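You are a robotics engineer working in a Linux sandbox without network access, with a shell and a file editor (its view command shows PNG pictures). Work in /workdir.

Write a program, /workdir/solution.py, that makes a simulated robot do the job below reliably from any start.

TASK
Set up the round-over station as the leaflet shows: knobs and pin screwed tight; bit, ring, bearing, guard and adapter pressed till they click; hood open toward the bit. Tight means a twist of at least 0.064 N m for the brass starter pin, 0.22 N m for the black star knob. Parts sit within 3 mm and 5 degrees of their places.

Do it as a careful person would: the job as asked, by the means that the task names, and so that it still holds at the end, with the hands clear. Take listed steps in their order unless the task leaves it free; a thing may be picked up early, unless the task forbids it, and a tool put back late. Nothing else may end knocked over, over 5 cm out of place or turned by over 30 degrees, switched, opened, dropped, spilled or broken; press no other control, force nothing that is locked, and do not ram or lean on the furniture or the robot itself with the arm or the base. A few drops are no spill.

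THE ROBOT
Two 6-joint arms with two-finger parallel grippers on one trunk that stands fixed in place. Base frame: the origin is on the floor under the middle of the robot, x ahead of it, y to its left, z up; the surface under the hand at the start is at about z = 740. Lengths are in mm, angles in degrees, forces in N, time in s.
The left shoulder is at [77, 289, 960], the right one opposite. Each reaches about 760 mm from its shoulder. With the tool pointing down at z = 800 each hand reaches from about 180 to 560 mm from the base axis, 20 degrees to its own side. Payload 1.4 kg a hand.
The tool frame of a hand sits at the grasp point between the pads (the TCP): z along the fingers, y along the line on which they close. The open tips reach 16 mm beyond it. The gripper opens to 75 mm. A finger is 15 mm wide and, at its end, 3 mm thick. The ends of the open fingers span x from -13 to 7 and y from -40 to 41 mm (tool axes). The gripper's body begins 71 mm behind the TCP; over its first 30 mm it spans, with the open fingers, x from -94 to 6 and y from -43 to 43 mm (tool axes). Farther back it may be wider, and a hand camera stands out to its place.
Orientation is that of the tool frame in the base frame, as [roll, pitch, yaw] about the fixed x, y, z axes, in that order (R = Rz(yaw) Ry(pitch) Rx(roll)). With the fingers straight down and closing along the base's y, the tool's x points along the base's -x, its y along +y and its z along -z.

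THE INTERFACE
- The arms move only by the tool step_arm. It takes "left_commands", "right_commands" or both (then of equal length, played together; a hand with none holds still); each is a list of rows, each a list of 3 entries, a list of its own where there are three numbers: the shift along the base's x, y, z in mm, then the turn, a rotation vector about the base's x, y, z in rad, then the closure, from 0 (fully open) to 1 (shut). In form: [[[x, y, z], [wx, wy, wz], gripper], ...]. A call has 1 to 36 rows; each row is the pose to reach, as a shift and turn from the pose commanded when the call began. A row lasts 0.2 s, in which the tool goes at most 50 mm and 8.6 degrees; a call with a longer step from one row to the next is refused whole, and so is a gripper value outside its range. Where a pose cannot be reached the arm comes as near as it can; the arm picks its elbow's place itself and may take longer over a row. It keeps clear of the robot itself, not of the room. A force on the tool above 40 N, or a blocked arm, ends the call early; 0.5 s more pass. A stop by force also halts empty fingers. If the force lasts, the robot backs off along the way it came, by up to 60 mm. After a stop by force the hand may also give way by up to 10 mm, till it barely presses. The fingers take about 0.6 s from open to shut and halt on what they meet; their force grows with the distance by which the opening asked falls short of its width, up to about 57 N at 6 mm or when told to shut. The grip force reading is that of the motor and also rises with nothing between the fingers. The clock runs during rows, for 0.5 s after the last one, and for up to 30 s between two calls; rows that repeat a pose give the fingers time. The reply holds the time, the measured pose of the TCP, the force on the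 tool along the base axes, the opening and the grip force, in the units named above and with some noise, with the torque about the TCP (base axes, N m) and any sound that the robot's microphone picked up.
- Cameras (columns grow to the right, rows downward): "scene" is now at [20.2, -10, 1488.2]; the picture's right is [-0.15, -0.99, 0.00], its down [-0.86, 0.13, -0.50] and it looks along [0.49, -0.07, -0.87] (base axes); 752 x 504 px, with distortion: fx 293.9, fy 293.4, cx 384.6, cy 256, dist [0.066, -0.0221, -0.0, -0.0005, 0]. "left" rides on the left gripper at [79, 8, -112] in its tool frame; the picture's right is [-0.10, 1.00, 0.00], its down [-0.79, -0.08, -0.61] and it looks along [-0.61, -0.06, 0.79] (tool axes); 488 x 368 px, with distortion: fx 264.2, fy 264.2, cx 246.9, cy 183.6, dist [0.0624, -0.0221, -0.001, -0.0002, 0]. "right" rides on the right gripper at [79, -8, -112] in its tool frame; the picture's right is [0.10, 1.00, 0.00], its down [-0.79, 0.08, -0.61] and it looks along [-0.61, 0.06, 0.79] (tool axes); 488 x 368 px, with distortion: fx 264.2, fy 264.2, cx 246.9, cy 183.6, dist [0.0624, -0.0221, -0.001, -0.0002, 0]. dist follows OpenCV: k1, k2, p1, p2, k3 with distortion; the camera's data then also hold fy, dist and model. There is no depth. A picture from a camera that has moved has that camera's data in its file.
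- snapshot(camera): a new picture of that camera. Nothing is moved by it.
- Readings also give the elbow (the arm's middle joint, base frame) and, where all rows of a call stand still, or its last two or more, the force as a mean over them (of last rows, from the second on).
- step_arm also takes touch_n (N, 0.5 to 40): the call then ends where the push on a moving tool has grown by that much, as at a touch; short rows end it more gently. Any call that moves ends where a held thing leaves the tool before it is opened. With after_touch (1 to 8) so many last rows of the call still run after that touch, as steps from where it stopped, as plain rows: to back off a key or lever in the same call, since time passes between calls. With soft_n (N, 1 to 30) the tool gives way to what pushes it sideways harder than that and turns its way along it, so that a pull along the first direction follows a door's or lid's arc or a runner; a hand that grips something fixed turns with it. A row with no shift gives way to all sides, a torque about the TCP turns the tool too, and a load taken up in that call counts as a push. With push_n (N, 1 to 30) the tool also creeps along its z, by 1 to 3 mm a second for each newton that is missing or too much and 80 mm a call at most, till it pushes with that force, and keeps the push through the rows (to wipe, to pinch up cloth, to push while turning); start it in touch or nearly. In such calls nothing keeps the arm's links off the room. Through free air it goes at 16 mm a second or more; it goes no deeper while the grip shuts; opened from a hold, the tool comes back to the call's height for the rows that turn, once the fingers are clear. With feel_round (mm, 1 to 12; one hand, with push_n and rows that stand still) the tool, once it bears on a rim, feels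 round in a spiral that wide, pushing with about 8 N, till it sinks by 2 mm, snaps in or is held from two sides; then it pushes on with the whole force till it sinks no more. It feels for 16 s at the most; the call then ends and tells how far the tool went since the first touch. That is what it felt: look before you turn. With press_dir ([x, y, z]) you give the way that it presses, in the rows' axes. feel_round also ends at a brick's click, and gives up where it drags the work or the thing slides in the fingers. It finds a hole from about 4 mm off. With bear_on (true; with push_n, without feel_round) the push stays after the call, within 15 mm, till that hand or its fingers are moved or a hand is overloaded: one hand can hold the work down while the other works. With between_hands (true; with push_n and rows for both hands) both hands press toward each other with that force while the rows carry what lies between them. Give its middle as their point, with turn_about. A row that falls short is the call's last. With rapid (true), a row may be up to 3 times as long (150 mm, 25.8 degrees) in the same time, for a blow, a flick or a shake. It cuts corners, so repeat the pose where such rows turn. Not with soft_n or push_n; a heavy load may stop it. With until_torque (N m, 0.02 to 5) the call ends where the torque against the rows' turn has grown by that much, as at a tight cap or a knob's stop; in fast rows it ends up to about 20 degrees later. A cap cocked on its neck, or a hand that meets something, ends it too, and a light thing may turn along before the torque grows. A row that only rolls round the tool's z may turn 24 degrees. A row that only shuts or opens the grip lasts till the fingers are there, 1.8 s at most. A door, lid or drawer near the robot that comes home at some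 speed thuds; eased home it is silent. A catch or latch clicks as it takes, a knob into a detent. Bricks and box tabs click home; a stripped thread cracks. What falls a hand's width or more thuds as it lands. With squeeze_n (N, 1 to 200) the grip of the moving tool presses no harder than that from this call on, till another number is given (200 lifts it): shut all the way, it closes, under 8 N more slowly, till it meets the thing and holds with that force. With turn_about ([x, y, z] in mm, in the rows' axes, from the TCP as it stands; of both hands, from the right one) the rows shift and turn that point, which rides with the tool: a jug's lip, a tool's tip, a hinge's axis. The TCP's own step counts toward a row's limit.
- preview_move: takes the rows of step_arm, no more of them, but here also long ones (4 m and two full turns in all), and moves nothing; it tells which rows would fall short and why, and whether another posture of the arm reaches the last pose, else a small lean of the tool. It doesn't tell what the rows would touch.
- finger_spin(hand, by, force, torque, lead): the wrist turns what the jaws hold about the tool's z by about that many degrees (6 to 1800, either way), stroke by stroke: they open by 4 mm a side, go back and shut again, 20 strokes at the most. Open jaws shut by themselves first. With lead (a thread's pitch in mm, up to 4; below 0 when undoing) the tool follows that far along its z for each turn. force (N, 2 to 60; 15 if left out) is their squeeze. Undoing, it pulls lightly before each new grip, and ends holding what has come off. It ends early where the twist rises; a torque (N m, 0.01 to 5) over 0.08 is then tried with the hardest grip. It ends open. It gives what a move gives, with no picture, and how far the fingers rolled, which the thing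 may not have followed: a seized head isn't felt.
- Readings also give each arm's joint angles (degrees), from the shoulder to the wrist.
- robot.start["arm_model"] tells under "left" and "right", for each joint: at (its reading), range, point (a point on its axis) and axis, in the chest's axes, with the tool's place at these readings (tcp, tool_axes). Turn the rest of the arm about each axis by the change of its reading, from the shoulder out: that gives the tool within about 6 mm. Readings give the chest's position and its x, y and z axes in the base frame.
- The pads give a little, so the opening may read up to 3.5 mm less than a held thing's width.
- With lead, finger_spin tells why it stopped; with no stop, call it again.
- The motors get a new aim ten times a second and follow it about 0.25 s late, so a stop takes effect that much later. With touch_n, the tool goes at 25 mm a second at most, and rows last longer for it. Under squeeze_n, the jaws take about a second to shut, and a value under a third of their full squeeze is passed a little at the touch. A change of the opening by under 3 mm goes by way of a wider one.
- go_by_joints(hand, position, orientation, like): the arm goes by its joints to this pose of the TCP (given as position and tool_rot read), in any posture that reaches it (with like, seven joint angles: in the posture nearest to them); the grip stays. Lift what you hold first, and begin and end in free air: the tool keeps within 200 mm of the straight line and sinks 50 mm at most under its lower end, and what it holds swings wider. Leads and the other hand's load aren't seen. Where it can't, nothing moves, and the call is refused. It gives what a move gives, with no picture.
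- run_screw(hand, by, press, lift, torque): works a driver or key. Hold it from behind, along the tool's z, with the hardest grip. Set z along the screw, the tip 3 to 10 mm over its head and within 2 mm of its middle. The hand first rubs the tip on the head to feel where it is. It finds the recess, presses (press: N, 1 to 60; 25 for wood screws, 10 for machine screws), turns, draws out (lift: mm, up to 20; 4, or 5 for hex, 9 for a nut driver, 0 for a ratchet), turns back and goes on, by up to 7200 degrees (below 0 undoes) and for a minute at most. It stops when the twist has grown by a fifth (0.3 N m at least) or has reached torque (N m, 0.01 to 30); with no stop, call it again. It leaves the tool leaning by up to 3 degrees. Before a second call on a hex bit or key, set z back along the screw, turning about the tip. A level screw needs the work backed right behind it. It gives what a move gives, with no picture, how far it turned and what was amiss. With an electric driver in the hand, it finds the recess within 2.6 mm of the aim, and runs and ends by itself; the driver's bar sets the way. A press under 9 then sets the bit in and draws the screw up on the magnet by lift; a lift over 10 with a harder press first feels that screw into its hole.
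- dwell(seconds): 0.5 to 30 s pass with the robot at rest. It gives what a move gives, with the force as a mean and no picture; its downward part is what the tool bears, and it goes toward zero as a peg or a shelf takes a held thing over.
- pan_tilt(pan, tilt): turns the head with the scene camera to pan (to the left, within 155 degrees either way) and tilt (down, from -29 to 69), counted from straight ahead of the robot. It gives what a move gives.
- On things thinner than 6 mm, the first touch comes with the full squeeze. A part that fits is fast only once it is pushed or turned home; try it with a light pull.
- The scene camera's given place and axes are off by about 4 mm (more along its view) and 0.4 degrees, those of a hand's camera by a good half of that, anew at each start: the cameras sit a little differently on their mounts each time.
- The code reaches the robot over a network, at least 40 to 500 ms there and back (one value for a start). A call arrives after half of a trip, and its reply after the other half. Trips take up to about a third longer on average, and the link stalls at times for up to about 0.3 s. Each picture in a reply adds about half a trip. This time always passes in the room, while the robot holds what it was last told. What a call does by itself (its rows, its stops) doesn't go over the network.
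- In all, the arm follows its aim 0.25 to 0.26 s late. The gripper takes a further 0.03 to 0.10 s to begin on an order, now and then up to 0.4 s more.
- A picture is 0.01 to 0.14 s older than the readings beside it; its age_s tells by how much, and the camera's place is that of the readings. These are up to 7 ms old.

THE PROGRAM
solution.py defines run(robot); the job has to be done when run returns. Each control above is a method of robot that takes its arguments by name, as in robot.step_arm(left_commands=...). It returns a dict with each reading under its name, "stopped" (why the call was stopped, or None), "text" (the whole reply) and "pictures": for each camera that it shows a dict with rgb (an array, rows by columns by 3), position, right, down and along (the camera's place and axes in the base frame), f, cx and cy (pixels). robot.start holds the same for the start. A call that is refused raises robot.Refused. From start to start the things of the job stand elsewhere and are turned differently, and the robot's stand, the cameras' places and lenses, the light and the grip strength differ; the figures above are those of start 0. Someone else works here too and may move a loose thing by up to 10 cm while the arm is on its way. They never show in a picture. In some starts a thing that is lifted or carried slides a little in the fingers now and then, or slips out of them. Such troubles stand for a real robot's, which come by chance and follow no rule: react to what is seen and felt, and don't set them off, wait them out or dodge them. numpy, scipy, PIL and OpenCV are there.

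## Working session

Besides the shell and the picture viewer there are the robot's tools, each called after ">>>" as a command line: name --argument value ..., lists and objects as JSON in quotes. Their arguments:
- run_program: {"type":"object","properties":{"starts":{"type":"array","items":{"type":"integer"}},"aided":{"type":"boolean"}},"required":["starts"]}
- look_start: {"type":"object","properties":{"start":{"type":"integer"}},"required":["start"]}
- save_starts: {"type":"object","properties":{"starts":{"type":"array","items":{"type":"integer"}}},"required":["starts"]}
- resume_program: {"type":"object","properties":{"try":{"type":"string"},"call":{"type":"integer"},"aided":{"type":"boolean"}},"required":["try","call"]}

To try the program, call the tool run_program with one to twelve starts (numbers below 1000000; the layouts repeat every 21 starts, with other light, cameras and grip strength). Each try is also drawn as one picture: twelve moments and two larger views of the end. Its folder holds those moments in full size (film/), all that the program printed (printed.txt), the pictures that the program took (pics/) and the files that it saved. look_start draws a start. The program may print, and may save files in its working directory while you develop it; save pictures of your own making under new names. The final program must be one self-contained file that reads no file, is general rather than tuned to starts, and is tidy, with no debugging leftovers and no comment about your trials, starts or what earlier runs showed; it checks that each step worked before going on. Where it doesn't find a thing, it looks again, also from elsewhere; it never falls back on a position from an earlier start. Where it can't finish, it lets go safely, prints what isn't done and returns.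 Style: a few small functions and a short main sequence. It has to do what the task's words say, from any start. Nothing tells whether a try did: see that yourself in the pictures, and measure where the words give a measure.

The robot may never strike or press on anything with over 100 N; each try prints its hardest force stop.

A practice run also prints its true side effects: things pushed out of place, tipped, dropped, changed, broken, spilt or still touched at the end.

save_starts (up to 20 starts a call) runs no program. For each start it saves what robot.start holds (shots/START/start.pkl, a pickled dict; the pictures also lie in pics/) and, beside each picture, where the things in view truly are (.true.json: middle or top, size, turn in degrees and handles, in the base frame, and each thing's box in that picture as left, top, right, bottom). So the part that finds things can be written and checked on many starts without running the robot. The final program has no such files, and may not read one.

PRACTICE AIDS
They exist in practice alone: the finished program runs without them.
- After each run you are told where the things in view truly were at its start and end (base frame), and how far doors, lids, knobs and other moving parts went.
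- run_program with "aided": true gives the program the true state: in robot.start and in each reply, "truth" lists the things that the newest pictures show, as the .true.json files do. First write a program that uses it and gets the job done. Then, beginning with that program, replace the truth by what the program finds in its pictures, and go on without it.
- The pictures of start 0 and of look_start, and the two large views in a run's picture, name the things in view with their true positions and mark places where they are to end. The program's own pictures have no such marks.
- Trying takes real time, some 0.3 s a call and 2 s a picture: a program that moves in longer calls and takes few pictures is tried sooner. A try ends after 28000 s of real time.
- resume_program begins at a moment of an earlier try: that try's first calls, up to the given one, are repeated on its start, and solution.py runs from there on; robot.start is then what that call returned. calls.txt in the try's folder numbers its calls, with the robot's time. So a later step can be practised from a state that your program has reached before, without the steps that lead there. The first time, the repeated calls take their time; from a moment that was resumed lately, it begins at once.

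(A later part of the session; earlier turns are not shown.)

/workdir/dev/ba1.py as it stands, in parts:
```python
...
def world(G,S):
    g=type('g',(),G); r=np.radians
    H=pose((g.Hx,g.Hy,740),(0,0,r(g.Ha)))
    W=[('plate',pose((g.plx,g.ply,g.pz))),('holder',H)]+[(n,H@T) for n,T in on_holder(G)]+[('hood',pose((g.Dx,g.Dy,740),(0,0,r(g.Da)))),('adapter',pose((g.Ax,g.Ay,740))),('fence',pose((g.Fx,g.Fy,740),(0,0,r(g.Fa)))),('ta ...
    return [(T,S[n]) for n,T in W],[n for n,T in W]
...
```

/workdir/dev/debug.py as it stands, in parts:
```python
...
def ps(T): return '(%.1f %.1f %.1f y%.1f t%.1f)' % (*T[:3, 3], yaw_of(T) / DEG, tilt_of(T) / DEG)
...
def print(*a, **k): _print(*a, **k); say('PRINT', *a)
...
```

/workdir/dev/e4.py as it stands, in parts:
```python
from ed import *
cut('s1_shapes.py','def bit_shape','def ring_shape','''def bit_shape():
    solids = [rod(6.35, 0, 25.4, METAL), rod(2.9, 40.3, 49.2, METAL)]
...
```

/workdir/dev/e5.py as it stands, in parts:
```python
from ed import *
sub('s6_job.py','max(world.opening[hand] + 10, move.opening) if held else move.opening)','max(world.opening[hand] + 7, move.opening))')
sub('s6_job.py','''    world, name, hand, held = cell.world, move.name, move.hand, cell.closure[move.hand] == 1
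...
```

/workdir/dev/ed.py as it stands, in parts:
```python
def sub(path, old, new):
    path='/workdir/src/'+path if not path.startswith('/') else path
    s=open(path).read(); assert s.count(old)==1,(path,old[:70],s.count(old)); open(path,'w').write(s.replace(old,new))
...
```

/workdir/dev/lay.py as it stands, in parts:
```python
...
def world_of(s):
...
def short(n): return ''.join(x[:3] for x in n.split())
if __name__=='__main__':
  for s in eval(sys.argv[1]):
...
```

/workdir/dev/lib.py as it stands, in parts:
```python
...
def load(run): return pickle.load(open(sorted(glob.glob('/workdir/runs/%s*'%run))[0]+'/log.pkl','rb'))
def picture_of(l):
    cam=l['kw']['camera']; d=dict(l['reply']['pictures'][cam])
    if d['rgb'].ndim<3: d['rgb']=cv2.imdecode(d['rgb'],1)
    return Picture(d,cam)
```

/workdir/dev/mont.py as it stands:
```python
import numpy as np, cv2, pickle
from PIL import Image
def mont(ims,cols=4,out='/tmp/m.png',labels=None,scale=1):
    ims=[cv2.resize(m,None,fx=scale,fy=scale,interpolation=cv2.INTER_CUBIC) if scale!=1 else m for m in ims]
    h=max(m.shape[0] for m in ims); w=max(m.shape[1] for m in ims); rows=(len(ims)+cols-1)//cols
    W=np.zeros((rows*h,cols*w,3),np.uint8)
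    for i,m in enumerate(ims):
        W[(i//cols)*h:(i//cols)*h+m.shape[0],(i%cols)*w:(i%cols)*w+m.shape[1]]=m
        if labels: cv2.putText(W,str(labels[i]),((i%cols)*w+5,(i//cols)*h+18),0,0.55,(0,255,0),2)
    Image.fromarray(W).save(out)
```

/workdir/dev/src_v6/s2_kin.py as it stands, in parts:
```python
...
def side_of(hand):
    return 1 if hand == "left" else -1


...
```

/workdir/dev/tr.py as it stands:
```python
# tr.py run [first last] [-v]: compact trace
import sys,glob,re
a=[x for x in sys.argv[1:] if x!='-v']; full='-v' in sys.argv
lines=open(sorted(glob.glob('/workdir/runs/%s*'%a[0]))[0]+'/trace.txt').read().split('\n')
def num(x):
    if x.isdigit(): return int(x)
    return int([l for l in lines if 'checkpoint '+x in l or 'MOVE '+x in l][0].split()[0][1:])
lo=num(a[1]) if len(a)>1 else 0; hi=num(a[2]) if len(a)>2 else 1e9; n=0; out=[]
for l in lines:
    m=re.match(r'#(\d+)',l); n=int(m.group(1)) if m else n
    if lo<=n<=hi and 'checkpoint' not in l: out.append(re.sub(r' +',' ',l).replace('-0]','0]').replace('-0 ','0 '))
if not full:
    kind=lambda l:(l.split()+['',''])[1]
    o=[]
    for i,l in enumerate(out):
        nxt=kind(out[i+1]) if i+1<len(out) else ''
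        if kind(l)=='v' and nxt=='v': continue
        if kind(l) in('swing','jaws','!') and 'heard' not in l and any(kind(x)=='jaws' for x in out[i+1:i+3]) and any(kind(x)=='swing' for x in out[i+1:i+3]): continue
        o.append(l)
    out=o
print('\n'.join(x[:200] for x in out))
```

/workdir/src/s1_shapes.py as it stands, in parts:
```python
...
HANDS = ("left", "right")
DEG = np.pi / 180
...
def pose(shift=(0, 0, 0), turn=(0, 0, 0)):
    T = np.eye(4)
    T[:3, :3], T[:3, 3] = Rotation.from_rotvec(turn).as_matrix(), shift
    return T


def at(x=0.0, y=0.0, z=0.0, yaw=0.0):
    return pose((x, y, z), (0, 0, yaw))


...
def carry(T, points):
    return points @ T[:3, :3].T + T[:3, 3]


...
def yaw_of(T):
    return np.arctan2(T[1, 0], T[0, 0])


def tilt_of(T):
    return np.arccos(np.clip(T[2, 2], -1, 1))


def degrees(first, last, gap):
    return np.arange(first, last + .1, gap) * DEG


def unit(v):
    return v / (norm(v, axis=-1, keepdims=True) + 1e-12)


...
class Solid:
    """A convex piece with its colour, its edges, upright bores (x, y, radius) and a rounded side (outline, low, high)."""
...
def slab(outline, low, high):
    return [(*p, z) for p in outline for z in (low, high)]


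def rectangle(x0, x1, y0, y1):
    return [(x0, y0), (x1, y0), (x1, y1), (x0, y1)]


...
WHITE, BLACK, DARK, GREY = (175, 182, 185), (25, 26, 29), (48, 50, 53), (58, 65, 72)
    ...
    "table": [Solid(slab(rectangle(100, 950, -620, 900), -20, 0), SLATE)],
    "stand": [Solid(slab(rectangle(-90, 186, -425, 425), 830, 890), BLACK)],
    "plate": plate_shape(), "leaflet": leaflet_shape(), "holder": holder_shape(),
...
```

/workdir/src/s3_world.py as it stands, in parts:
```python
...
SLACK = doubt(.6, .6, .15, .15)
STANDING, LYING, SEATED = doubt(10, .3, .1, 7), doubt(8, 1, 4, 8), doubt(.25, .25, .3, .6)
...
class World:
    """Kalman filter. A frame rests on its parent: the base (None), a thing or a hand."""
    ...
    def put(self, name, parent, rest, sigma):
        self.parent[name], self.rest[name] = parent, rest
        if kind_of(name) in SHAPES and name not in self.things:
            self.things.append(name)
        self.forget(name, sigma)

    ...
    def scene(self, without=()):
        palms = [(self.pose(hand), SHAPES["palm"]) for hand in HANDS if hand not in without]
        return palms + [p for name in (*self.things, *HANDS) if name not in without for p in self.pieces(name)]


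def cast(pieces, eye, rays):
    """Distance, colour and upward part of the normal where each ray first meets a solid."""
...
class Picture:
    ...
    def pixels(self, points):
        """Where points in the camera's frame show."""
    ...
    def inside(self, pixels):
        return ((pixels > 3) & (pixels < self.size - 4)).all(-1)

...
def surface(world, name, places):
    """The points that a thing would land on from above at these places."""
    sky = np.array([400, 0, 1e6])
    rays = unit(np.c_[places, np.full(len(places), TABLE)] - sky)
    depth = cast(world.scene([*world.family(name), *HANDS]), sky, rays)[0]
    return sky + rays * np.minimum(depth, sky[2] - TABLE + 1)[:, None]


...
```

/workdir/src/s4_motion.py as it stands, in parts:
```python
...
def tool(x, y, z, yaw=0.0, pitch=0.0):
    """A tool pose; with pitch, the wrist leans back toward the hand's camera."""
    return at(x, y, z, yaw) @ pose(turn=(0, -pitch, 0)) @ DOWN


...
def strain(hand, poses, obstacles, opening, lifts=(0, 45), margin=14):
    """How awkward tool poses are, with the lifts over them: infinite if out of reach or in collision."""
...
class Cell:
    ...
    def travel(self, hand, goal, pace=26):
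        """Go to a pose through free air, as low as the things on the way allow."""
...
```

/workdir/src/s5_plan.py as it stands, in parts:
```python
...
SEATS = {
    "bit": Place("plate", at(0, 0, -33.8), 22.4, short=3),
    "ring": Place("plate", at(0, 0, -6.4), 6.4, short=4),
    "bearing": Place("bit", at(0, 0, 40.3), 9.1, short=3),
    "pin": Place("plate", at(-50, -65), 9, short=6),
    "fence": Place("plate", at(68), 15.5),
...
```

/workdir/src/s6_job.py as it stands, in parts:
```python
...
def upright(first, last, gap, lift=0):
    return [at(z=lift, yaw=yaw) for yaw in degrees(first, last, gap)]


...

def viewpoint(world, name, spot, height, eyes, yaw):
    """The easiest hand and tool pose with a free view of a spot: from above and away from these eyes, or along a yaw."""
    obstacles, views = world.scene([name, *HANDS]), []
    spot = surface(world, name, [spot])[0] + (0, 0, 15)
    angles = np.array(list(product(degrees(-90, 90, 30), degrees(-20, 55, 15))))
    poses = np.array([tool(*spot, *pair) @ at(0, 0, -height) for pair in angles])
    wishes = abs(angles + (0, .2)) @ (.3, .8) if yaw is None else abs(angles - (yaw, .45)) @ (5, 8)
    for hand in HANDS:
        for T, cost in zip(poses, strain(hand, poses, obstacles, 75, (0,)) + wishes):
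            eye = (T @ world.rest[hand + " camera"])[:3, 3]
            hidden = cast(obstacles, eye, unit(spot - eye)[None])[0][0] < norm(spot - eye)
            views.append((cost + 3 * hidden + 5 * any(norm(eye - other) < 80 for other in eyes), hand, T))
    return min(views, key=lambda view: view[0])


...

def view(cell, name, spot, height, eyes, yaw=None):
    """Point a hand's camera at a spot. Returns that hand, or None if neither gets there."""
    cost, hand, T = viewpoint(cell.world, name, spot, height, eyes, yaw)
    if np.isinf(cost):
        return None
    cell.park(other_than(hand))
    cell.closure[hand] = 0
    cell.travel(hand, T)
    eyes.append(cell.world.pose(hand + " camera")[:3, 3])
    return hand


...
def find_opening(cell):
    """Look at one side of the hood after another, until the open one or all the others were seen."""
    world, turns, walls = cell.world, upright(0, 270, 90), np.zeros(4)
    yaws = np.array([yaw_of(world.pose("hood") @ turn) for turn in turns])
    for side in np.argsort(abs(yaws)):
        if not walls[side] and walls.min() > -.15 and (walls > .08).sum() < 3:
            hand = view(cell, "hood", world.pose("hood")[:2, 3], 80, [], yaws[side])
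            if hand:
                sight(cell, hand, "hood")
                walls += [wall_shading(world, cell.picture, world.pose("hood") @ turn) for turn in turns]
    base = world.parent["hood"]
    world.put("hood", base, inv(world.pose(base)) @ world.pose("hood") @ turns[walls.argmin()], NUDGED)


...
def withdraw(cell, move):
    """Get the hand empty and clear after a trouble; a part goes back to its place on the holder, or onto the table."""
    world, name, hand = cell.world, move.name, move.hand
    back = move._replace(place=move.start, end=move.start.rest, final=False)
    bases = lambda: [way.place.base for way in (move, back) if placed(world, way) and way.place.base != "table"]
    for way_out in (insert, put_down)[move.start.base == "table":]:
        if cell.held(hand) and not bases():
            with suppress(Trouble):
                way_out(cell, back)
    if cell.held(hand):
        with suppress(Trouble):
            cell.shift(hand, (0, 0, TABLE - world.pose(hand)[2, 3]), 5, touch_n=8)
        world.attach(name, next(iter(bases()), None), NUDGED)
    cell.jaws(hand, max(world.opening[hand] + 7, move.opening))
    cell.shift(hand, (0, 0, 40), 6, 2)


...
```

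View /tmp/m.png

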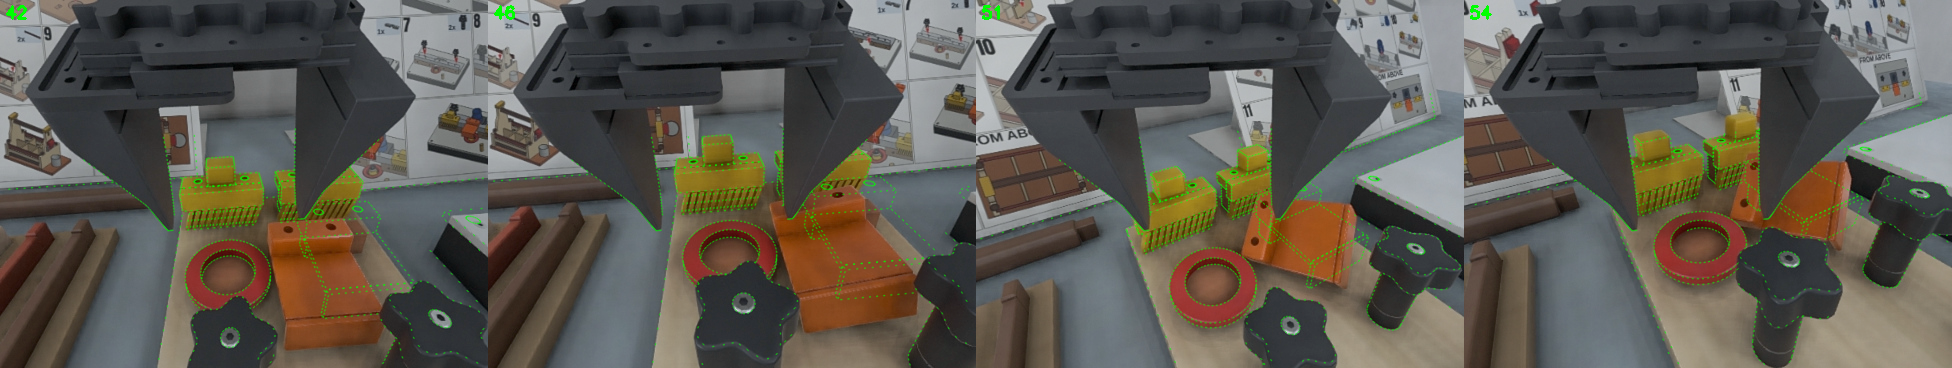

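```bash
cd /workdir/runs; for f in $(grep -l -E "slipped out" 0{19,20,21,22,23,24,25,26}*/trace.txt); do echo == $f; grep -B3 -A9 -E "slipped out" $f | grep -v -E " v \[|withdraw|locate|jaws|look plate [0-9.na]* holder [0-9.na]*$" | cut -c1-120 | head -7; done
```

```text
== 019_start3/trace.txt
#14   look plate 1.00 bit 0.84 (432.0 338.0 780.2 y-19.8 t0.4) <439 331 805 y-20 t0>
#14   insert
#15     ! stopped stopped in row 19 (left hand): the held thing left the tool; the comma
#15 PRINT Trouble: the bit slipped out of the fingers.
#19   look plate 0.77
#19 search bit True (532.8 212.9 829.9 y129.7 t130.9) <502 273 773 y-72 t67> 13/0.78/0.38/532,212,y129,t130 8/0.70/0.42/
#21   look plate 1.00
== 020_start1/trace.txt
#14   look plate 0.83 bit 0.85 (323.7 220.0 783.0 y-3.7 t0.4) <326 217 808 y-4 t0>
#14   insert
#15     ! stopped stopped in row 31 (left hand): the held thing left the tool; the comma
#15 PRINT Trouble: the bit slipped out of the fingers.
#21 search bit True (441.2 -57.5 813.9 y-43.8 t127.8) <423 -70 798 y56 t130> 12/1.00/0.22/441,-57,y-43,t127 2/0.77/0.07/
#25 search bit True (440.4 -58.8 813.8 y-44.5 t128.6) <423 -70 798 y56 t130> 17/0.86/0.25/440,-58,y-44,t128 3/0.60/0.21/
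#25 MOVE bit left (412.0 -73.0 803.7 y-153.4 t28.6) > table False (269.9 0.2 768.2 y-60.1 t32.2)
== 020_start12/trace.txt
#154   look plate 1.00 bit 0.75 (313.6 28.5 777.5 y-112.4 t75.3) <338 28 788 y178 t90>
#154   insert
#155     ! heard thud / stopped stopped in row 19 (left hand): the held thing left the tool; the comma
#155 PRINT Trouble: the bit slipped out of the fingers.
#159 search bit True (347.1 11.1 745.3 y-140.9 t68.0) <369 4 756 y162 t90> 15/0.75/0.57/347,11,y-140,t68 15/0.80/0.42/34
#164 search bit True (348.7 17.3 744.7 y-128.1 t79.7) <369 4 756 y162 t90> 33/0.88/0.54/348,17,y-128,t79 11/0.67/0.44/34
#169 search bit True (344.1 3.2 745.1 y-124.3 t66.3) <369 4 756 y162 t90> 36/0.88/0.53/345,4,y-114,t83 11/0.69/0.40/357,
== 022_start1/trace.txt
#131   look plate nan pin 0.79 (315.9 176.8 793.1 y-2.3 t1.3) <322 168 802 y-4 t1>
#131   insert
#132     ! stopped stopped in row 27 (right hand): the held thing left the tool; the comm
#132 PRINT Trouble: the pin slipped out of the fingers.
#136 search pin True (416.9 -46.3 786.5 y-172.6 t90.7) <419 -68 787 y-80 t90> 36/0.98/0.59/416,-46,y-172,t90 19/0.73/0.5
#138 search pin True (416.8 -46.5 786.5 y170.7 t94.5) <419 -68 787 y-80 t90> 51/0.96/0.67/416,-46,y170,t94 11/0.66/0.61/
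#138 MOVE pin right (425.5 -73.4 794.9 y-72.0 t39.5) > plate True (389.2 -193.8 807.3 y73.3 t55.0)
== 022_start12/trace.txt
#1319   screw
#1320     swing 0.07 (549.1 -69.4 844.9 y-39.0 t52.5) [-1 -1 -0] <0.07 -0.01 0.05>
#1324 PRINT Trouble: the right knob slipped out of the fingers.
#1328 search right knob True (675.3 -15.0 748.7 y46.4 t78.2) <558 120 817 y-85 t0> <697 -28 754 y-19 t79> 49/0.82/0.76/6
#1330 search right knob True (671.9 -18.9 748.2 y33.2 t79.1) <558 120 817 y-85 t0> <697 -28 754 y-19 t79> 40/0.89/0.54/6
#1330 PRINT Trouble: no grip brings the right knob to its place.
== 023_start119/trace.txt
#137   screw
#138     swing 0.07 (391.8 -80.8 817.5 y-114.8 t21.4) [-2 2 -0] <0.02 -0.02 0.05>
#142 PRINT Trouble: the pin slipped out of the fingers.
#148 search pin True (392.0 -80.2 786.5 y-22.9 t90.0) <401 -74 787 y-113 t90> 29/0.95/0.41/393,-80,y-20,t87 29/0.93/0.40
#150 search pin True (391.8 -80.2 786.4 y-23.4 t90.0) <401 -74 787 y-113 t90> 28/0.82/0.52/391,-80,y157,t90 27/0.82/0.49
#150 MOVE pin left (402.4 -55.7 797.6 y66.6 t30.0) > plate True (377.0 -83.1 806.4 y-48.1 t60.0)
#154   look plate 0.74 pin 0.56 (391.6 -80.1 786.6 y-20.5 t89.6) <401 -74 787 y-113 t90>
== 023_start123/trace.txt
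#13   look plate 0.91 bit 0.85 (408.3 277.5 779.1 y-1.4 t0.7) <408 270 804 y-1 t0>
#13   insert
#14     ! stopped stopped in row 8 (left hand): the held thing left the tool; the comman
#14 PRINT Trouble: the bit slipped out of the fingers.
#18 search bit True (379.1 269.7 773.1 y-134.9 t131.4) <359 267 758 y19 t130> 22/0.95/0.39/379,269,y-134,t131 17/0.85/0.
#20 search bit True (379.1 271.4 773.0 y-131.9 t130.3) <359 267 758 y19 t130> 34/0.91/0.46/378,267,y-153,t130 29/0.89/0.
#20 MOVE bit left (343.3 274.3 758.2 y-4.5 t20.3) > table False (310.0 269.8 770.3 y89.9 t42.2)
== 025_start128/trace.txt
#14   look plate 0.86 bit 0.83 (414.8 278.8 781.0 y-18.9 t1.1) <421 280 806 y-19 t1>
#14   insert
#15     ! stopped stopped in row 10 (left hand): the held thing left the tool; the comma
#15 PRINT Trouble: the bit slipped out of the fingers.
#19 search bit True (384.1 401.3 748.8 y57.4 t69.9) <402 381 755 y78 t67> 25/0.85/0.61/384,401,y57,t69 17/0.75/0.63/381,
#21 search bit True (383.0 397.5 744.9 y-119.7 t61.0) <402 381 755 y78 t67> 40/0.89/0.55/382,397,y-119,t61 38/0.89/0.54/
#21 MOVE bit left (399.6 370.6 774.6 y-58.2 t6.0) > plate True (474.8 -76.8 788.0 y-23.8 t55.0)
== 026_start135/trace.txt
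#90   look plate 0.91 bearing 0.86 (335.3 163.9 801.7 y-4.7 t0.6) <334 171 805 y-2 t0>
#90   insert
#91     ! stopped stopped in row 22 (left hand): the held thing left the tool; the comma
#91 PRINT Trouble: the bearing slipped out of the fingers.
#97 search bearing True (436.6 6.6 779.5 y-0.0 t0.0) <436 13 784 y-1 t0> 49/0.99/0.36/436,6,y0,t0 40/0.97/0.29/427,2,y58
#101 search bearing True (436.9 6.0 779.5 y-90.2 t0.0) <436 13 784 y-1 t0> 47/1.00/0.33/436,5,y-90,t0 47/1.00/0.33/436,5
#101 MOVE bearing right (434.7 3.9 796.9 y41.8 t10.0) > bit True (438.9 -40.2 803.8 y94.7 t10.1)
```

```bash
cd /workdir/dev; python3 tr.py 026_start130 72 575 | grep -v -E "^#[0-9]+ (v|jaws|withdraw|locate|insert)" | cut -c1-150 | awk 'NR<22 || NR>68'; grep -i -E "bearing" ../runs/026_start130/printed.txt | tail -3; ls ../runs/026_start130
```

```text
#72 DROPPED bearing (438.3 -32.5 829.8 y9.3 t0.3)
#72 PRINT Trouble: test drop of the bearing.
#78 look plate 0.90 holder 0.82
#78 search bearing True (446.7 -32.9 790.0 y-22.6 t15.3) <462 -27 789 y-168 t90> 35/0.92/0.30/446,-32,y-22,t15 32/0.89/0.30/444,-33,y90,t13 30/0.94/0.
#80 look plate 0.88 holder 0.88
#80 search bearing True (451.8 -33.1 788.1 y-1.5 t55.6) <462 -27 789 y-168 t90> 27/0.90/0.24/446,-34,y-114,t21 26/0.95/0.33/451,-33,y-1,t55 25/0.87/0.
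#80 MOVE bearing right (457.7 -35.7 805.3 y-23.5 t0.6) > bit True (425.5 -36.3 801.5 y10.6 t54.9)
#82 look plate 0.72 bearing 0.58 (456.5 -30.7 785.7 y-0.9 t55.8) <462 -27 789 y-168 t90>
#86 look plate 0.75 bearing 0.71 (453.6 -37.6 786.4 y2.4 t56.5) <462 -27 789 y-168 t90>
#91 PRINT Trouble: the fingers missed the bearing.
#95 look plate 0.87 holder 0.81
#95 search bearing True (463.4 -31.5 789.6 y-24.5 t90.3) <464 -30 789 y-116 t90> 16/0.96/0.12/463,-31,y-24,t90 11/0.85/0.18/428,-16,y7,t90 10/0.94/0.1
#97 look plate 0.87 holder 0.89
#97 search bearing True (463.9 -31.4 789.6 y-17.2 t91.1) <464 -30 789 y-116 t90> 16/0.95/0.12/463,-31,y-17,t91 12/0.95/0.15/459,-38,y156,t89 9/0.75/0.
#97 MOVE bearing right (458.3 -46.3 797.9 y52.8 t42.5) > bit True (429.4 -30.3 802.2 y154.8 t49.8)
#99 look plate 0.85 bearing 0.68 (463.5 -31.7 790.1 y-16.2 t91.3) <464 -30 789 y-116 t90>
#101 look plate 0.81 bearing 0.70 (463.5 -31.8 790.1 y-15.6 t91.4) <464 -30 789 y-116 t90>
#107 look plate 0.86 bearing 0.88 (463.2 -32.9 822.6 y-18.3 t91.3) <465 -30 822 y-116 t90>
#110 look plate 0.84 bearing 0.89 (436.9 -31.9 825.9 y-7.3 t0.7) <440 -28 827 y-13 t3>
#112 look plate 0.85 bearing 0.93 (436.6 -33.3 804.7 y-7.0 t0.1) <440 -29 805 y-12 t4>
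#125 look plate 0.72 bearing 0.87 (436.9 -34.5 794.1 y-7.0 t0.6) <440 -30 796 y-12 t4>
#309 MOVE bearing left (463.0 -26.2 799.5 y-109.6 t31.1) > table False (270.6 5.6 759.8 y-96.2 t30.0)
#313 look plate 0.79 bearing 0.84 (462.8 -28.1 789.1 y-20.6 t89.2) <463 -26 789 y-116 t90>
#315 look plate 0.77 bearing 0.78 (462.8 -28.1 789.1 y-20.6 t89.1) <463 -26 789 y-116 t90>
#320 look plate 0.77 bearing 0.78 (463.7 -28.8 822.4 y-21.3 t89.2) <465 -27 822 y-109 t90>
#322 look plate 0.96 bearing 0.79 (269.7 4.6 784.5 y-7.0 t90.0) <271 6 784 y-95 t91>
#324 look plate 0.79 bearing 0.86 (270.7 4.0 758.6 y-6.3 t90.1) <271 6 759 y-94 t91>
#331 look plate 0.70 bearing 0.91 (269.8 3.0 748.9 y-6.3 t89.7) <271 5 749 y-94 t90>
#331 let_go
#332 leave
#334 look plate 0.98 bearing 0.78 (270.4 3.5 749.5 y-6.0 t89.5) <271 5 749 y-94 t90>
#334 MOVE bearing right (268.7 -11.9 758.5 y83.8 t39.5) > bit True (430.5 -31.5 802.6 y154.8 t49.9)
#339 look plate 0.94 bearing 0.69 (270.5 3.8 750.0 y-5.1 t88.6) <271 5 749 y-94 t90>
#341 look plate 0.93 bearing 0.62 (270.5 3.8 750.0 y-5.0 t88.9) <271 5 749 y-94 t90>
#347 look plate 0.96 bearing 0.82 (269.7 4.0 786.6 y-5.4 t89.2) <271 5 787 y-95 t90>
#350 look plate 0.84 bearing 0.92 (439.6 -33.3 825.8 y81.9 t1.1) <442 -28 828 y-11 t3>
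#352 look plate 0.78 bearing 0.91 (438.7 -35.5 805.8 y82.1 t0.6) <441 -30 809 y-11 t3>
#357 look plate 0.81 bearing 0.90 (438.3 -36.4 796.2 y82.5 t0.3) <440 -30 800 y-10 t2>
#361 look plate 0.80 bearing 0.95 (438.4 -35.5 806.7 y82.5 t1.5) <441 -30 810 y-10 t2>
#365 look plate 0.88 bearing 0.96 (437.9 -35.6 797.5 y82.6 t0.5) <440 -30 801 y-10 t1>
#368 look plate 0.83 bearing 0.96 (436.8 -35.1 804.0 y82.8 t1.6) <440 -29 808 y-10 t2>
#375 look plate 0.70 bearing 1.00 (439.0 -34.9 799.9 y82.2 t1.5) <441 -28 805 y-11 t2>
#378 look plate 0.77 bearing 0.98 (436.6 -34.9 806.1 y82.4 t1.5) <439 -29 810 y-11 t2>
#388 look plate 0.75 bearing 0.98 (438.8 -35.2 800.1 y82.3 t1.5) <441 -29 805 y-11 t2>
#393 look plate 0.85 bearing 0.98 (437.5 -34.8 804.2 y82.5 t1.2) <440 -29 808 y-10 t1>
#403 look plate 0.82 bearing 0.98 (438.1 -35.8 798.9 y82.4 t0.5) <440 -29 803 y-11 t1>
#406 look plate 0.75 bearing 0.98 (437.1 -34.6 803.5 y82.6 t1.0) <440 -29 807 y-10 t1>
#412 look plate 0.75 bearing 0.99 (437.7 -36.1 798.4 y82.4 t1.8) <439 -29 803 y-10 t2>
#416 look plate 0.77 bearing 0.97 (437.9 -35.8 806.4 y82.4 t0.9) <440 -30 810 y-11 t1>
#427 look plate 0.77 bearing 0.99 (438.0 -35.4 798.4 y82.5 t1.3) <440 -29 803 y-10 t2>
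#430 look plate 0.76 bearing 0.99 (437.3 -36.0 806.3 y82.5 t0.8) <440 -30 809 y-10 t1>
#435 look plate 0.82 bearing 0.99 (437.6 -35.7 797.9 y82.5 t1.4) <440 -29 803 y-10 t1>
#440 look plate 0.83 bearing 0.97 (437.1 -36.3 803.8 y82.6 t0.7) <439 -30 807 y-10 t0>
#450 look plate 0.78 bearing 0.99 (438.1 -36.4 798.8 y82.2 t1.2) <440 -30 803 y-11 t2>
#453 look plate 0.80 bearing 0.97 (437.5 -35.8 803.5 y82.5 t1.0) <440 -30 807 y-10 t0>
#458 look plate 0.71 bearing 0.97 (437.7 -35.3 797.6 y82.6 t1.0) <440 -29 803 y-10 t1>
#461 look plate 0.80 bearing 0.94 (437.4 -35.9 806.1 y82.6 t0.9) <440 -30 809 y-10 t0>
#466 look plate 0.79 bearing 0.95 (437.7 -35.6 797.5 y82.6 t0.7) <440 -29 802 y-10 t1>
#470 look plate 0.79 bearing 0.94 (438.0 -35.6 807.0 y82.6 t0.7) <440 -29 811 y-10 t0>
#475 look plate 0.77 bearing 0.96 (438.1 -35.3 798.2 y82.5 t0.8) <440 -29 803 y-10 t2>
#477 PRINT Trouble: the bearing does not go in.
#477 put_down
#499 ! stopped stopped in row 3 (right hand): the force on the tool changed by as muc
#505 look plate 0.94 holder 0.89
#505 search bearing True (268.9 177.5 748.3 y-9.5 t71.6) <269 179 749 y-96 t90> 31/0.75/0.44/268,177,y-9,t71 31/0.74/0.45/269,177,y1,t75 26/0.71/0.43/
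#507 look plate 0.96 holder 0.93
#507 search bearing True (268.2 172.2 749.7 y173.3 t90.0) <269 179 749 y-96 t90> 56/0.96/0.44/268,171,y172,t89 54/0.94/0.44/268,172,y-5,t89 54/0.94/0.
#507 MOVE bearing left (269.9 187.1 760.3 y83.6 t35.0) > bit True (427.9 -32.8 802.0 y-13.2 t54.9)
#510 look plate 1.00 bearing 0.84 (268.5 171.9 749.3 y171.5 t89.8) <269 179 749 y-96 t90>
#512 look plate 0.98 bearing 0.77 (268.5 171.7 749.2 y171.6 t89.9) <269 179 749 y-96 t90>
#517 look plate 0.98 bearing 0.82 (269.6 171.2 787.4 y161.0 t88.8) <270 179 787 y-96 t90>
#520 look plate 0.85 bearing 0.78 (437.8 -33.6 827.7 y-6.8 t0.5) <439 -28 831 y152 t179>
#523 look plate 0.80 bearing 0.73 (439.0 -35.2 805.5 y-6.8 t0.5) <440 -30 809 y152 t179>
#530 look plate 0.74 bearing 0.72 (438.7 -35.5 790.6 y-6.9 t0.5) <440 -30 794 y152 t179>
#530 press
#531 push 8 (429.5 -32.7 802.2 y-12.8 t54.3) [-7 3 8] <0.01 -0.06 0.07>
#532 push 12 (429.5 -32.4 801.6 y-12.9 t54.4) [-11 5 13] <0.01 -0.05 0.03>
#533 push 15 (429.7 -32.5 801.3 y-13.0 t54.5) [-13 6 16] <0.00 0.01 0.03>
#533 let_go
#534 leave
#536 look plate 0.80 bearing 0.81 (438.7 -35.3 787.4 y-6.2 t1.5) <440 -30 791 y151 t180>
#536 PRINT Trouble: the bearing does not sit fast in its place.
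#538 MOVE bearing right (436.1 -35.2 804.8 y-6.3 t8.6) > bit True (436.2 -37.5 804.4 y46.8 t10.0)
#543 look plate 0.81 bearing 0.95 (438.3 -35.1 787.5 y-6.2 t1.5) <440 -30 791 y151 t180>
#545 look plate 0.88 bearing 0.89 (438.4 -35.1 787.5 y-6.1 t1.4) <440 -30 791 y151 t180>
#549 press
#550 push 8 (436.2 -34.9 803.8 y-6.3 t9.0) [2 1 8] <-0.08 0.03 -0.02>
#551 push 12 (436.0 -35.2 803.1 y-6.3 t9.0) [1 0 12] <-0.09 0.01 0.04>
#552 push 15 (435.9 -35.2 802.6 y-6.3 t9.0) [0 0 15] <-0.09 0.01 0.05>
#552 let_go
#553 leave
#555 look plate 0.86 bearing 0.94 (438.4 -35.0 787.6 y-6.1 t0.0) <440 -30 791 y151 t180>
#555 PRINT Trouble: the bearing does not sit fast in its place.
#557 MOVE bearing right (435.8 -36.6 805.0 y29.9 t10.0) > bit True (438.0 -38.3 804.4 y82.9 t10.1)
#559 look plate 0.84 bearing 0.97 (438.4 -35.1 787.6 y-6.1 t0.2) <440 -30 791 y151 t180>
#562 look plate 0.81 bearing 0.94 (438.3 -35.1 787.5 y-6.1 t0.4) <440 -30 791 y151 t180>
#566 press
#567 push 8 (436.1 -36.5 803.6 y30.3 t9.4) [-1 -1 9] <0.06 -0.01 -0.02>
#568 push 12 (436.2 -36.9 803.2 y30.2 t9.4) [-1 -1 12] <0.01 -0.01 -0.01>
#569 push 15 (435.7 -36.9 802.4 y30.3 t9.3) [-1 -1 15] <0.01 -0.07 0.00>
#569 let_go
#570 leave
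#572 look plate 0.87 bearing 0.94 (438.5 -35.0 787.6 y-6.1 t0.2) <440 -30 791 y152 t180>
#572 PRINT Trouble: the bearing does not sit fast in its place.
#574 MOVE bearing right (439.0 -38.0 805.0 y101.9 t9.9) > bit True (439.2 -38.2 804.4 y106.9 t10.1)
Trouble: the bearing does not sit fast in its place.
Trouble: the bearing does not sit fast in its place.
GAVE UP the bearing could not be mounted
calls.txt
film
film.png
log.pkl
pics
printed.txt
solution.py
trace.txt
```

```bash
cd /workdir/runs; for f in 0{17,18,19,20,21,22,23,24,25,26}*/trace.txt; do awk -v f=${f%/*} '/checkpoint/{t=0} /PRINT Trouble/{if(!t && $0 !~ /test drop|slipped|slid/){sub(/PRINT Trouble: /,""); print f, $0}; t=1}' $f; done | cut -c1-100; cat ../dev/mv.py | head -20
```

```text
019_start0 #412 row 1 steps farther than a row can; nothing moved.
019_start0 #635 the hood does not sit fast in its place.
019_start0 #839 the adapter does not sit fast in its place.
019_start13 #103 the bearing does not sit fast in its place.
019_start13 #744 the right featherboard does not go in.
019_start2 #289 row 1 steps farther than a row can; nothing moved.
022_start12 #886 the fence does not sit fast in its place.
023_start108 #269 the right hand stopped on its way: out of reach.
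023_start111 #190 the right hand is blocked.
023_start113 #108 the pin does not come free.
023_start113 #252 the fence does not come free.
023_start113 #536 the right hand stopped on its way: out of reach.
023_start113 #694 the adapter is not where it should be.
023_start115 #105 the left hand is blocked.
023_start116 #666 the guard does not sit fast in its place.
023_start119 #688 the hood does not go in.
023_start119 #1028 the right featherboard does not go in.
023_start119 #1453 the left featherboard does not go in.
023_start122 #370 the fence does not go in.
023_start122 #734 the right knob does not go in.
023_start122 #883 the right hand is blocked.
023_start124 #752 the guard does not sit fast in its place.
025_start128 #758 the right featherboard does not sit fast in its place.
025_start138 #44 the fingers met something beside the ring.
025_start138 #193 the bearing does not sit fast in its place.
025_start138 #1145 the left featherboard does not go in.
025_start138 #1420 the guard is not where it should be.
026_start129 #740 the guard does not sit fast in its place.
026_start131 #486 the hood is not where it should be.
026_start132 #240 the left knob is not where it should be.
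026_start136 #693 the guard is not where it should be.
026_start139 #113 the bearing does not sit fast in its place.
026_start139 #634 the adapter is not where it should be.
026_start140 #47 the fingers met something beside the ring.
026_start140 #824 the guard is not where it should be.
026_start142 #316 the ring does not go in.
from lib import *
for run in sorted(glob.glob('/workdir/runs/%s'%sys.argv[1])):
    try: L=pickle.load(open(run+'/log.pkl','rb'))
    except Exception: continue
    last={}; heldever=set()
    for l in L:
        r=l['reply']
        for t in r.get('truth') or []:
            n=t['name']
            if 'centre' not in t: continue
            c=np.array(t['centre'],float); olds=last.setdefault(n,[])
            twin='knob' in n or 'feather' in n or 'slat' in n
            if olds and min(norm(c-o[0]) for o in olds)>8:
                o=min(olds,key=lambda o:norm(c-o[0]))
                hd=min(norm(np.array(r[h+'_position'])-c) for h in HANDS) if 'left_position' in r else -1
                if n not in heldever and not(twin and len(olds)<2): print(run[14:],'#%d'%l['n'],n,o[0],'(#%d)'%o[1],'->',c,'yaw',t['yaw'],'tilt',t['tilt'],'hand dist %.0f'%hd) if c[2]<o[0][2]+20 else 0
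                if not(twin and len(olds)<2): heldever.add(n)
                olds.append((c,l['n']))
            elif not olds: olds.append((c,l['n']))
            else:
```

```bash
cd /workdir/dev; cp -r ../src src_v7; cat ed.py; python3 - <<'E'
from ed import *
sub('s6_job.py','''def viewpoint(world, name, spot, height, eyes, yaw):
    """The easiest hand and tool pose with a free view of a spot: from above and away from these eyes, or along a yaw."""
    obstacles, views = world.scene([name, *HANDS]), []
    spot = surface(world, name, [spot])[0] + (0, 0, 15)
    angles = np.array(list(product(degrees(-90, 90, 30), degrees(-20, 55, 15))))
    poses = np.array([tool(*spot, *pair) @ at(0, 0, -height) for pair in angles])
    wishes = abs(angles + (0, .2)) @ (.3, .8) if yaw is None else abs(angles - (yaw, .45)) @ (5, 8)
    for hand in HANDS:
        for T, cost in zip(poses, strain(hand, poses, obstacles, 75, (0,)) + wishes):
            eye = (T @ world.rest[hand + " camera"])[:3, 3]
            hidden = cast(obstacles, eye, unit(spot - eye)[None])[0][0] < norm(spot - eye)
            views.append((cost + 3 * hidden + 5 * any(norm(eye - other) < 80 for other in eyes), hand, T))
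    return min(views, key=lambda view: view[0])
''','''def viewpoint(world, name, spot, height, eyes, way):
    """The easiest hand and tool pose with a free view of a spot: from above and away from these eyes, or along a way."""
    obstacles, views = world.scene([name, *HANDS]), []
    spot = surface(world, name, [spot])[0] + (0, 0, 15)
    angles = np.array(list(product(degrees(-105, 105, 15), degrees(-20, 55, 15))))
    poses = np.array([tool(*spot, *pair) @ at(0, 0, -height) for pair in angles])
    for hand in HANDS:
        for T, pair, cost in zip(poses, angles, strain(hand, poses, obstacles, 75, (0,))):
            eye = (T @ world.rest[hand + " camera"])[:3, 3]
            ray = unit(spot - eye)
            hidden = cast(obstacles, eye, ray[None])[0][0] < norm(spot - eye)
            if way is None:
                cost += abs(pair + (0, .2)) @ (.3, .8) + 3 * hidden + 5 * any(norm(eye - other) < 80 for other in eyes)
            else:
                cost += 40 * abs(ray @ way * (not hidden) - .65)
            views.append((cost, hand, T))
    return min(views, key=lambda view: view[0])
''')
sub('s6_job.py','''def view(cell, name, spot, height, eyes, yaw=None):
    """Point a hand's camera at a spot. Returns that hand, or None if neither gets there."""
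    cost, hand, T = viewpoint(cell.world, name, spot, height, eyes, yaw)''','''def view(cell, name, spot, height, eyes, way=None):
    """Point a hand's camera at a spot, as far as the arm goes. Returns that hand, or None if neither can."""
    cost, hand, T = viewpoint(cell.world, name, spot, height, eyes, way)''')
sub('s6_job.py','''    cell.travel(hand, T)
    eyes.append(cell.world.pose(hand + " camera")[:3, 3])''','''    with suppress(Trouble):
        cell.travel(hand, T)
    eyes.append((T @ cell.world.rest[hand + " camera"])[:3, 3])''')
sub('s6_job.py','''            hand = view(cell, "hood", world.pose("hood")[:2, 3], 80, [], yaws[side])
''','''            T = world.pose("hood") @ turns[side] @ at(-29)
            hand = view(cell, "hood", T[:2, 3], 80, [], T[:3, 0])
''')
sub('s1_shapes.py','''    "stand": [Solid(slab(rectangle(-90, 186, -425, 425), 830, 890), BLACK)],''','''    "stand": [Solid(slab(rectangle(-90, 186, -425, 425), 830, 890), BLACK),
              *[Solid(slab(rectangle(0, 135, y - 65, y + 65), 890, 1010), BLACK) for y in (-300, 300)]],''')
E
cat > hv.py <<'E'
from lay import *
def seen(w,x,y,yaw):
    w.put('hood',None,at(x,y,740,yaw*DEG),STANDING); out=[]
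    for turn in upright(0,270,90):
        T=w.pose('hood')@turn@at(-29)
        c,h,V=viewpoint(w,'hood',T[:2,3],80,[],T[:3,0])
        eye=(V@w.rest[h+' camera'])[:3,3]; r=unit(carry(T,np.array([0,0,17]))-eye)
        out.append('%s%.2f'%(h[0],r@T[:3,0]) if np.isfinite(c) else '-')
    return ' '.join(out)
def mounted(s,upto):
    w=world_of(s)
    for m,seat in SEATS.items():
        if m==upto: break
        w.put(m,seat.base,seat.rest,SEATED)
    for h in HANDS: w.put(h+' camera',h,at(79,8*side_of(h),-112),SLACK)
    return w
if __name__=='__main__':
  for s in range(20):
    w=mounted(s,'hood')
    if 'hood' not in w.things: continue
    T=w.pose('hood'); print(s,ps(T),seen(w,*T[:2,3],yaw_of(T)/DEG))
  w=mounted(0,'hood')
  for x,y,a in ((311,0,0),(270,0,0),(240,-200,10),(260,-300,0),(260,-400,-20),(311,0,45),(450,-400,0),(560,-300,0)): print(x,y,a,seen(w,x,y,a))
E
time python3 hv.py
```

```text
def sub(path, old, new):
    path='/workdir/src/'+path if not path.startswith('/') else path
    s=open(path).read(); assert s.count(old)==1,(path,old[:70],s.count(old)); open(path,'w').write(s.replace(old,new))
def cut(path, first, last, new):
    """replace from the start of `first` up to (not including) `last` (None: end)"""
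    path='/workdir/src/'+path if not path.startswith('/') else path
    s=open(path).read(); assert s.count(first)==1,(path,first[:70],s.count(first)); a=s.index(first); b=len(s) if last is None else s.index(last,a+1)
    open(path,'w').write(s[:a]+new+s[b:])
0 (360.0 -235.0 740.0 y12.0 t0.0) r0.63 r0.68 l0.22 l0.64
1 (294.0 -234.0 740.0 y-6.0 t0.0) r0.30 r0.68 r0.30 l0.70
2 (359.0 -217.0 740.0 y20.0 t0.0) r0.54 r0.66 l0.54 r0.65
3 (363.0 -249.0 740.0 y25.0 t0.0) r0.58 r0.69 l0.41 l0.66
4 (327.0 -206.0 740.0 y13.0 t0.0) r0.38 r0.67 l0.38 l0.64
5 (343.0 -217.0 740.0 y-24.0 t0.0) l0.58 r0.66 r0.50 l0.69
6 (372.0 -245.0 740.0 y-2.0 t0.0) r0.54 r0.67 r0.25 l0.65
7 (284.0 -233.0 740.0 y8.0 t0.0) r0.30 r0.70 l0.38 l0.67
8 (334.0 -231.0 740.0 y8.0 t0.0) r0.30 r0.70 l0.16 l0.67
9 (340.0 -217.0 740.0 y-21.0 t0.0) l0.54 r0.68 r0.47 l0.64
10 (325.0 -217.0 740.0 y8.0 t0.0) r0.30 r0.70 l0.16 l0.67
11 (304.0 -208.0 740.0 y20.0 t0.0) r0.30 r0.63 l0.54 l0.68
12 (459.0 -186.0 740.0 y2.0 t0.0) r0.65 r0.65 r0.24 r0.64
13 (356.0 -246.0 740.0 y-27.0 t0.0) r0.64 r0.64 r0.52 l0.69
14 (392.0 -221.0 740.0 y-32.0 t0.0) r0.67 r0.67 r0.57 r0.44
15 (312.0 -231.0 740.0 y-3.0 t0.0) r0.30 r0.69 r0.27 r0.69
16 (339.0 -236.0 740.0 y35.0 t0.0) r0.66 r0.63 l0.71 l0.68
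17 (374.0 -218.0 740.0 y-25.0 t0.0) r0.63 r0.65 r0.51 l0.71
18 (321.0 -216.0 740.0 y29.0 t0.0) r0.59 r0.67 l0.65 l0.63
19 (314.0 -195.0 740.0 y36.0 t0.0) r0.55 r0.64 l0.60 l0.68
311 0 0 l0.30 r0.70 l0.27 l0.70
270 0 0 l0.30 r0.70 r0.27 l0.70
240 -200 10 r0.06 r0.73 l0.41 r0.22
260 -300 0 r0.06 r0.54 l0.27 r0.54
260 -400 -20 r0.22 r0.29 r0.14 r0.68
311 0 45 r0.66 r0.66 l0.66 l0.62
450 -400 0 r0.66 r0.66 r0.19 r0.66
560 -300 0 r0.66 r0.66 r0.12 r0.62
real	1m16.381s
user	1m12.876s
sys	0m0.743s
```

```bash
cd /workdir/dev; sed -i 's/T\[:2,3\],80,\[\]/T[:2,3],H,[]/; s/^def seen/H=int(sys.argv[1]) if len(sys.argv)>1 else 80\ndef seen/; s/for s in range(20)/for s in (1,7,8,10,11,15,0,12)/' hv.py; (python3 hv.py 110 > /tmp/a.txt &  python3 hv.py 140 > /tmp/b.txt; wait); paste /tmp/a.txt <(sed 's/^.*) //; s/^[-0-9 ]* \([lr]\)/\1/' /tmp/b.txt)
cat > hs.py <<'E'
from lib import *
rows=[]
for run in sorted(glob.glob('/workdir/runs/02[3-6]*')):
    try: L=pickle.load(open(run+'/log.pkl','rb'))
    except Exception: continue
    for l in L:
        if 'shares' not in l or not l['shares'].get('hood',0)>.65: continue
        w=World(); vars(w).update(l['world']); H=w.pose('hood')
        if w.parent['hood'] not in (None,'table') or tilt_of(H)>5*DEG or H[2,3]>745: continue
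        t=[t for t in l['reply'].get('truth') or [] if 'hood' in t['name']]
        if not t and H[1,3]>-150: continue
        true=(t[0]['yaw']+90)*DEG if t else 0
        pic=picture_of(l); cam=w.pose(pic.frame)
        for turn in upright(0,270,90):
            T=H@turn; d=abs((yaw_of(T)-true+np.pi)%(2*np.pi)-np.pi)/DEG
            P=carry(T,np.array([(x,y,z) for y in range(-20,21,2) for x,z in ((-29,6),(-29,28),(-33,0),(-29,17))]))
            px,rays=pic.pixels(carry(inv(cam),P)),P-cam[:3,3]
            free=cast(w.scene(['hood']),cam[:3,3],unit(rays))[0]>norm(rays,axis=1)-1
            c=(unit(rays)@T[:3,0]).mean(); shown=(free&pic.inside(px)).reshape(-1,4).all(1)
            if shown.sum()<8 or c<.1: continue
            u,v=px.reshape(-1,4,2)[shown].round().astype(int).T
            f,tp,out,mid=pic.rgb[v,u].mean((1,2))+10
            rows.append((d<45,c,np.log(tp/f),np.log(out/f),norm(rays,axis=1).mean(),run[-3:],l['n']))
for o in (True,False):
    R=sorted([r for r in rows if r[0]==o],key=lambda r:r[1]); print('open' if o else 'wall',len(R))
    for lo,hi in ((.1,.2),(.2,.3),(.3,.4),(.4,.5),(.5,.6),(.6,1)):
        print(' ',lo,' '.join('%.2f/%.2f'%(r[2],r[3]) for r in sorted([r for r in R if lo<=r[1]<hi],key=lambda r:-r[2] if o else r[2])[:12]), sum(lo<=r[1]<hi for r in R))
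E
python3 hs.py
```

```text
1 (294.0 -234.0 740.0 y-6.0 t0.0) r0.47 r0.70 r0.28 l0.67	r0.44 r0.67 r0.27 l0.64
7 (284.0 -233.0 740.0 y8.0 t0.0) r0.41 r0.66 l0.37 l0.64	r0.38 r0.64 l0.40 l0.67
8 (334.0 -231.0 740.0 y8.0 t0.0) r0.50 r0.66 l0.15 l0.67	r0.55 r0.64 l0.36 l0.67
10 (325.0 -217.0 740.0 y8.0 t0.0) r0.47 r0.66 l0.15 l0.64	r0.55 r0.64 l0.36 l0.67
11 (304.0 -208.0 740.0 y20.0 t0.0) r0.43 r0.67 l0.52 l0.65	r0.50 r0.65 l0.51 l0.67
15 (312.0 -231.0 740.0 y-3.0 t0.0) r0.46 r0.70 r0.25 l0.68	r0.52 r0.67 r0.24 l0.65
0 (360.0 -235.0 740.0 y12.0 t0.0) r0.49 r0.64 l0.21 r0.66	r0.55 r0.65 l0.41 l0.65
12 (459.0 -186.0 740.0 y2.0 t0.0) l0.63 r0.68 r0.19 l0.64	r0.65 r0.66 r0.18 r0.65
311 0 0 l0.50 r0.67 l0.26 l0.67	l0.46 r0.66 r0.28 l0.66
270 0 0 l0.25 r0.67 r0.28 l0.67	l0.35 r0.65 l0.28 l0.65
240 -200 10 r0.02 r0.70 l0.40 l0.63	r0.01 r0.67 l0.43 l0.60
260 -300 0 r0.16 r0.50 l0.26 l0.71	r0.13 r0.66 l0.25 l0.66
260 -400 -20 r0.24 r0.49 r0.12 r0.65	r0.19 r0.63 r0.10 r0.63
311 0 45 r0.66 r0.64 l0.64 l0.66	r0.65 r0.62 l0.62 l0.65
450 -400 0 r0.66 r0.64 r0.15 r0.66	r0.65 r0.66 r0.15 r0.65
560 -300 0 r0.66 r0.64 r0.03 r0.67	r0.65 r0.62 r-0.31 r0.65
open 52
  0.1 -0.18/0.33 -0.23/0.14 -0.24/0.15 3
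  0.2 -0.31/0.37 -0.34/0.37 -0.40/0.11 -0.47/0.22 -0.49/0.10 -0.55/0.22 6
  0.3 -0.28/0.28 -0.29/0.28 -0.31/0.20 -0.31/0.25 -0.32/0.26 -0.33/0.19 -0.34/0.30 -0.36/0.13 -0.37/0.28 -0.39/0.20 -0.40/0.23 -0.44/0.21 18
  0.4 -0.36/0.30 -0.38/0.21 -0.39/0.25 -0.41/0.32 -0.42/0.36 -0.43/0.38 -0.43/0.15 -0.45/0.11 -0.46/0.12 -0.47/0.20 -0.47/0.18 -0.49/0.30 20
  0.5 -0.38/0.26 -0.40/0.11 -0.49/0.21 -0.73/0.21 4
  0.6 -0.45/0.24 1
wall 49
  0.1 0.00/0.12 0.06/0.19 0.16/-0.03 0.17/-0.01 0.18/0.08 0.20/0.11 0.20/-0.00 0.20/0.01 0.21/0.14 0.21/0.15 0.22/0.18 0.23/0.33 17
  0.2 0.20/0.21 0.20/0.21 0.25/0.35 0.25/0.34 4
  0.3 0.25/0.12 0.25/0.27 0.26/0.27 3
  0.4 0.21/-0.05 0.23/0.13 0.23/0.30 0.25/0.13 0.25/0.38 0.27/0.23 0.30/0.39 0.34/0.43 8
  0.5 0.21/0.12 0.22/0.11 0.23/0.20 0.24/-0.05 0.24/0.40 0.25/0.33 0.28/0.44 7
  0.6 0.21/-0.04 0.22/0.38 0.22/0.30 0.23/0.06 0.24/-0.03 0.26/0.38 0.26/0.24 0.28/0.42 0.29/0.29 0.30/0.46 10
```

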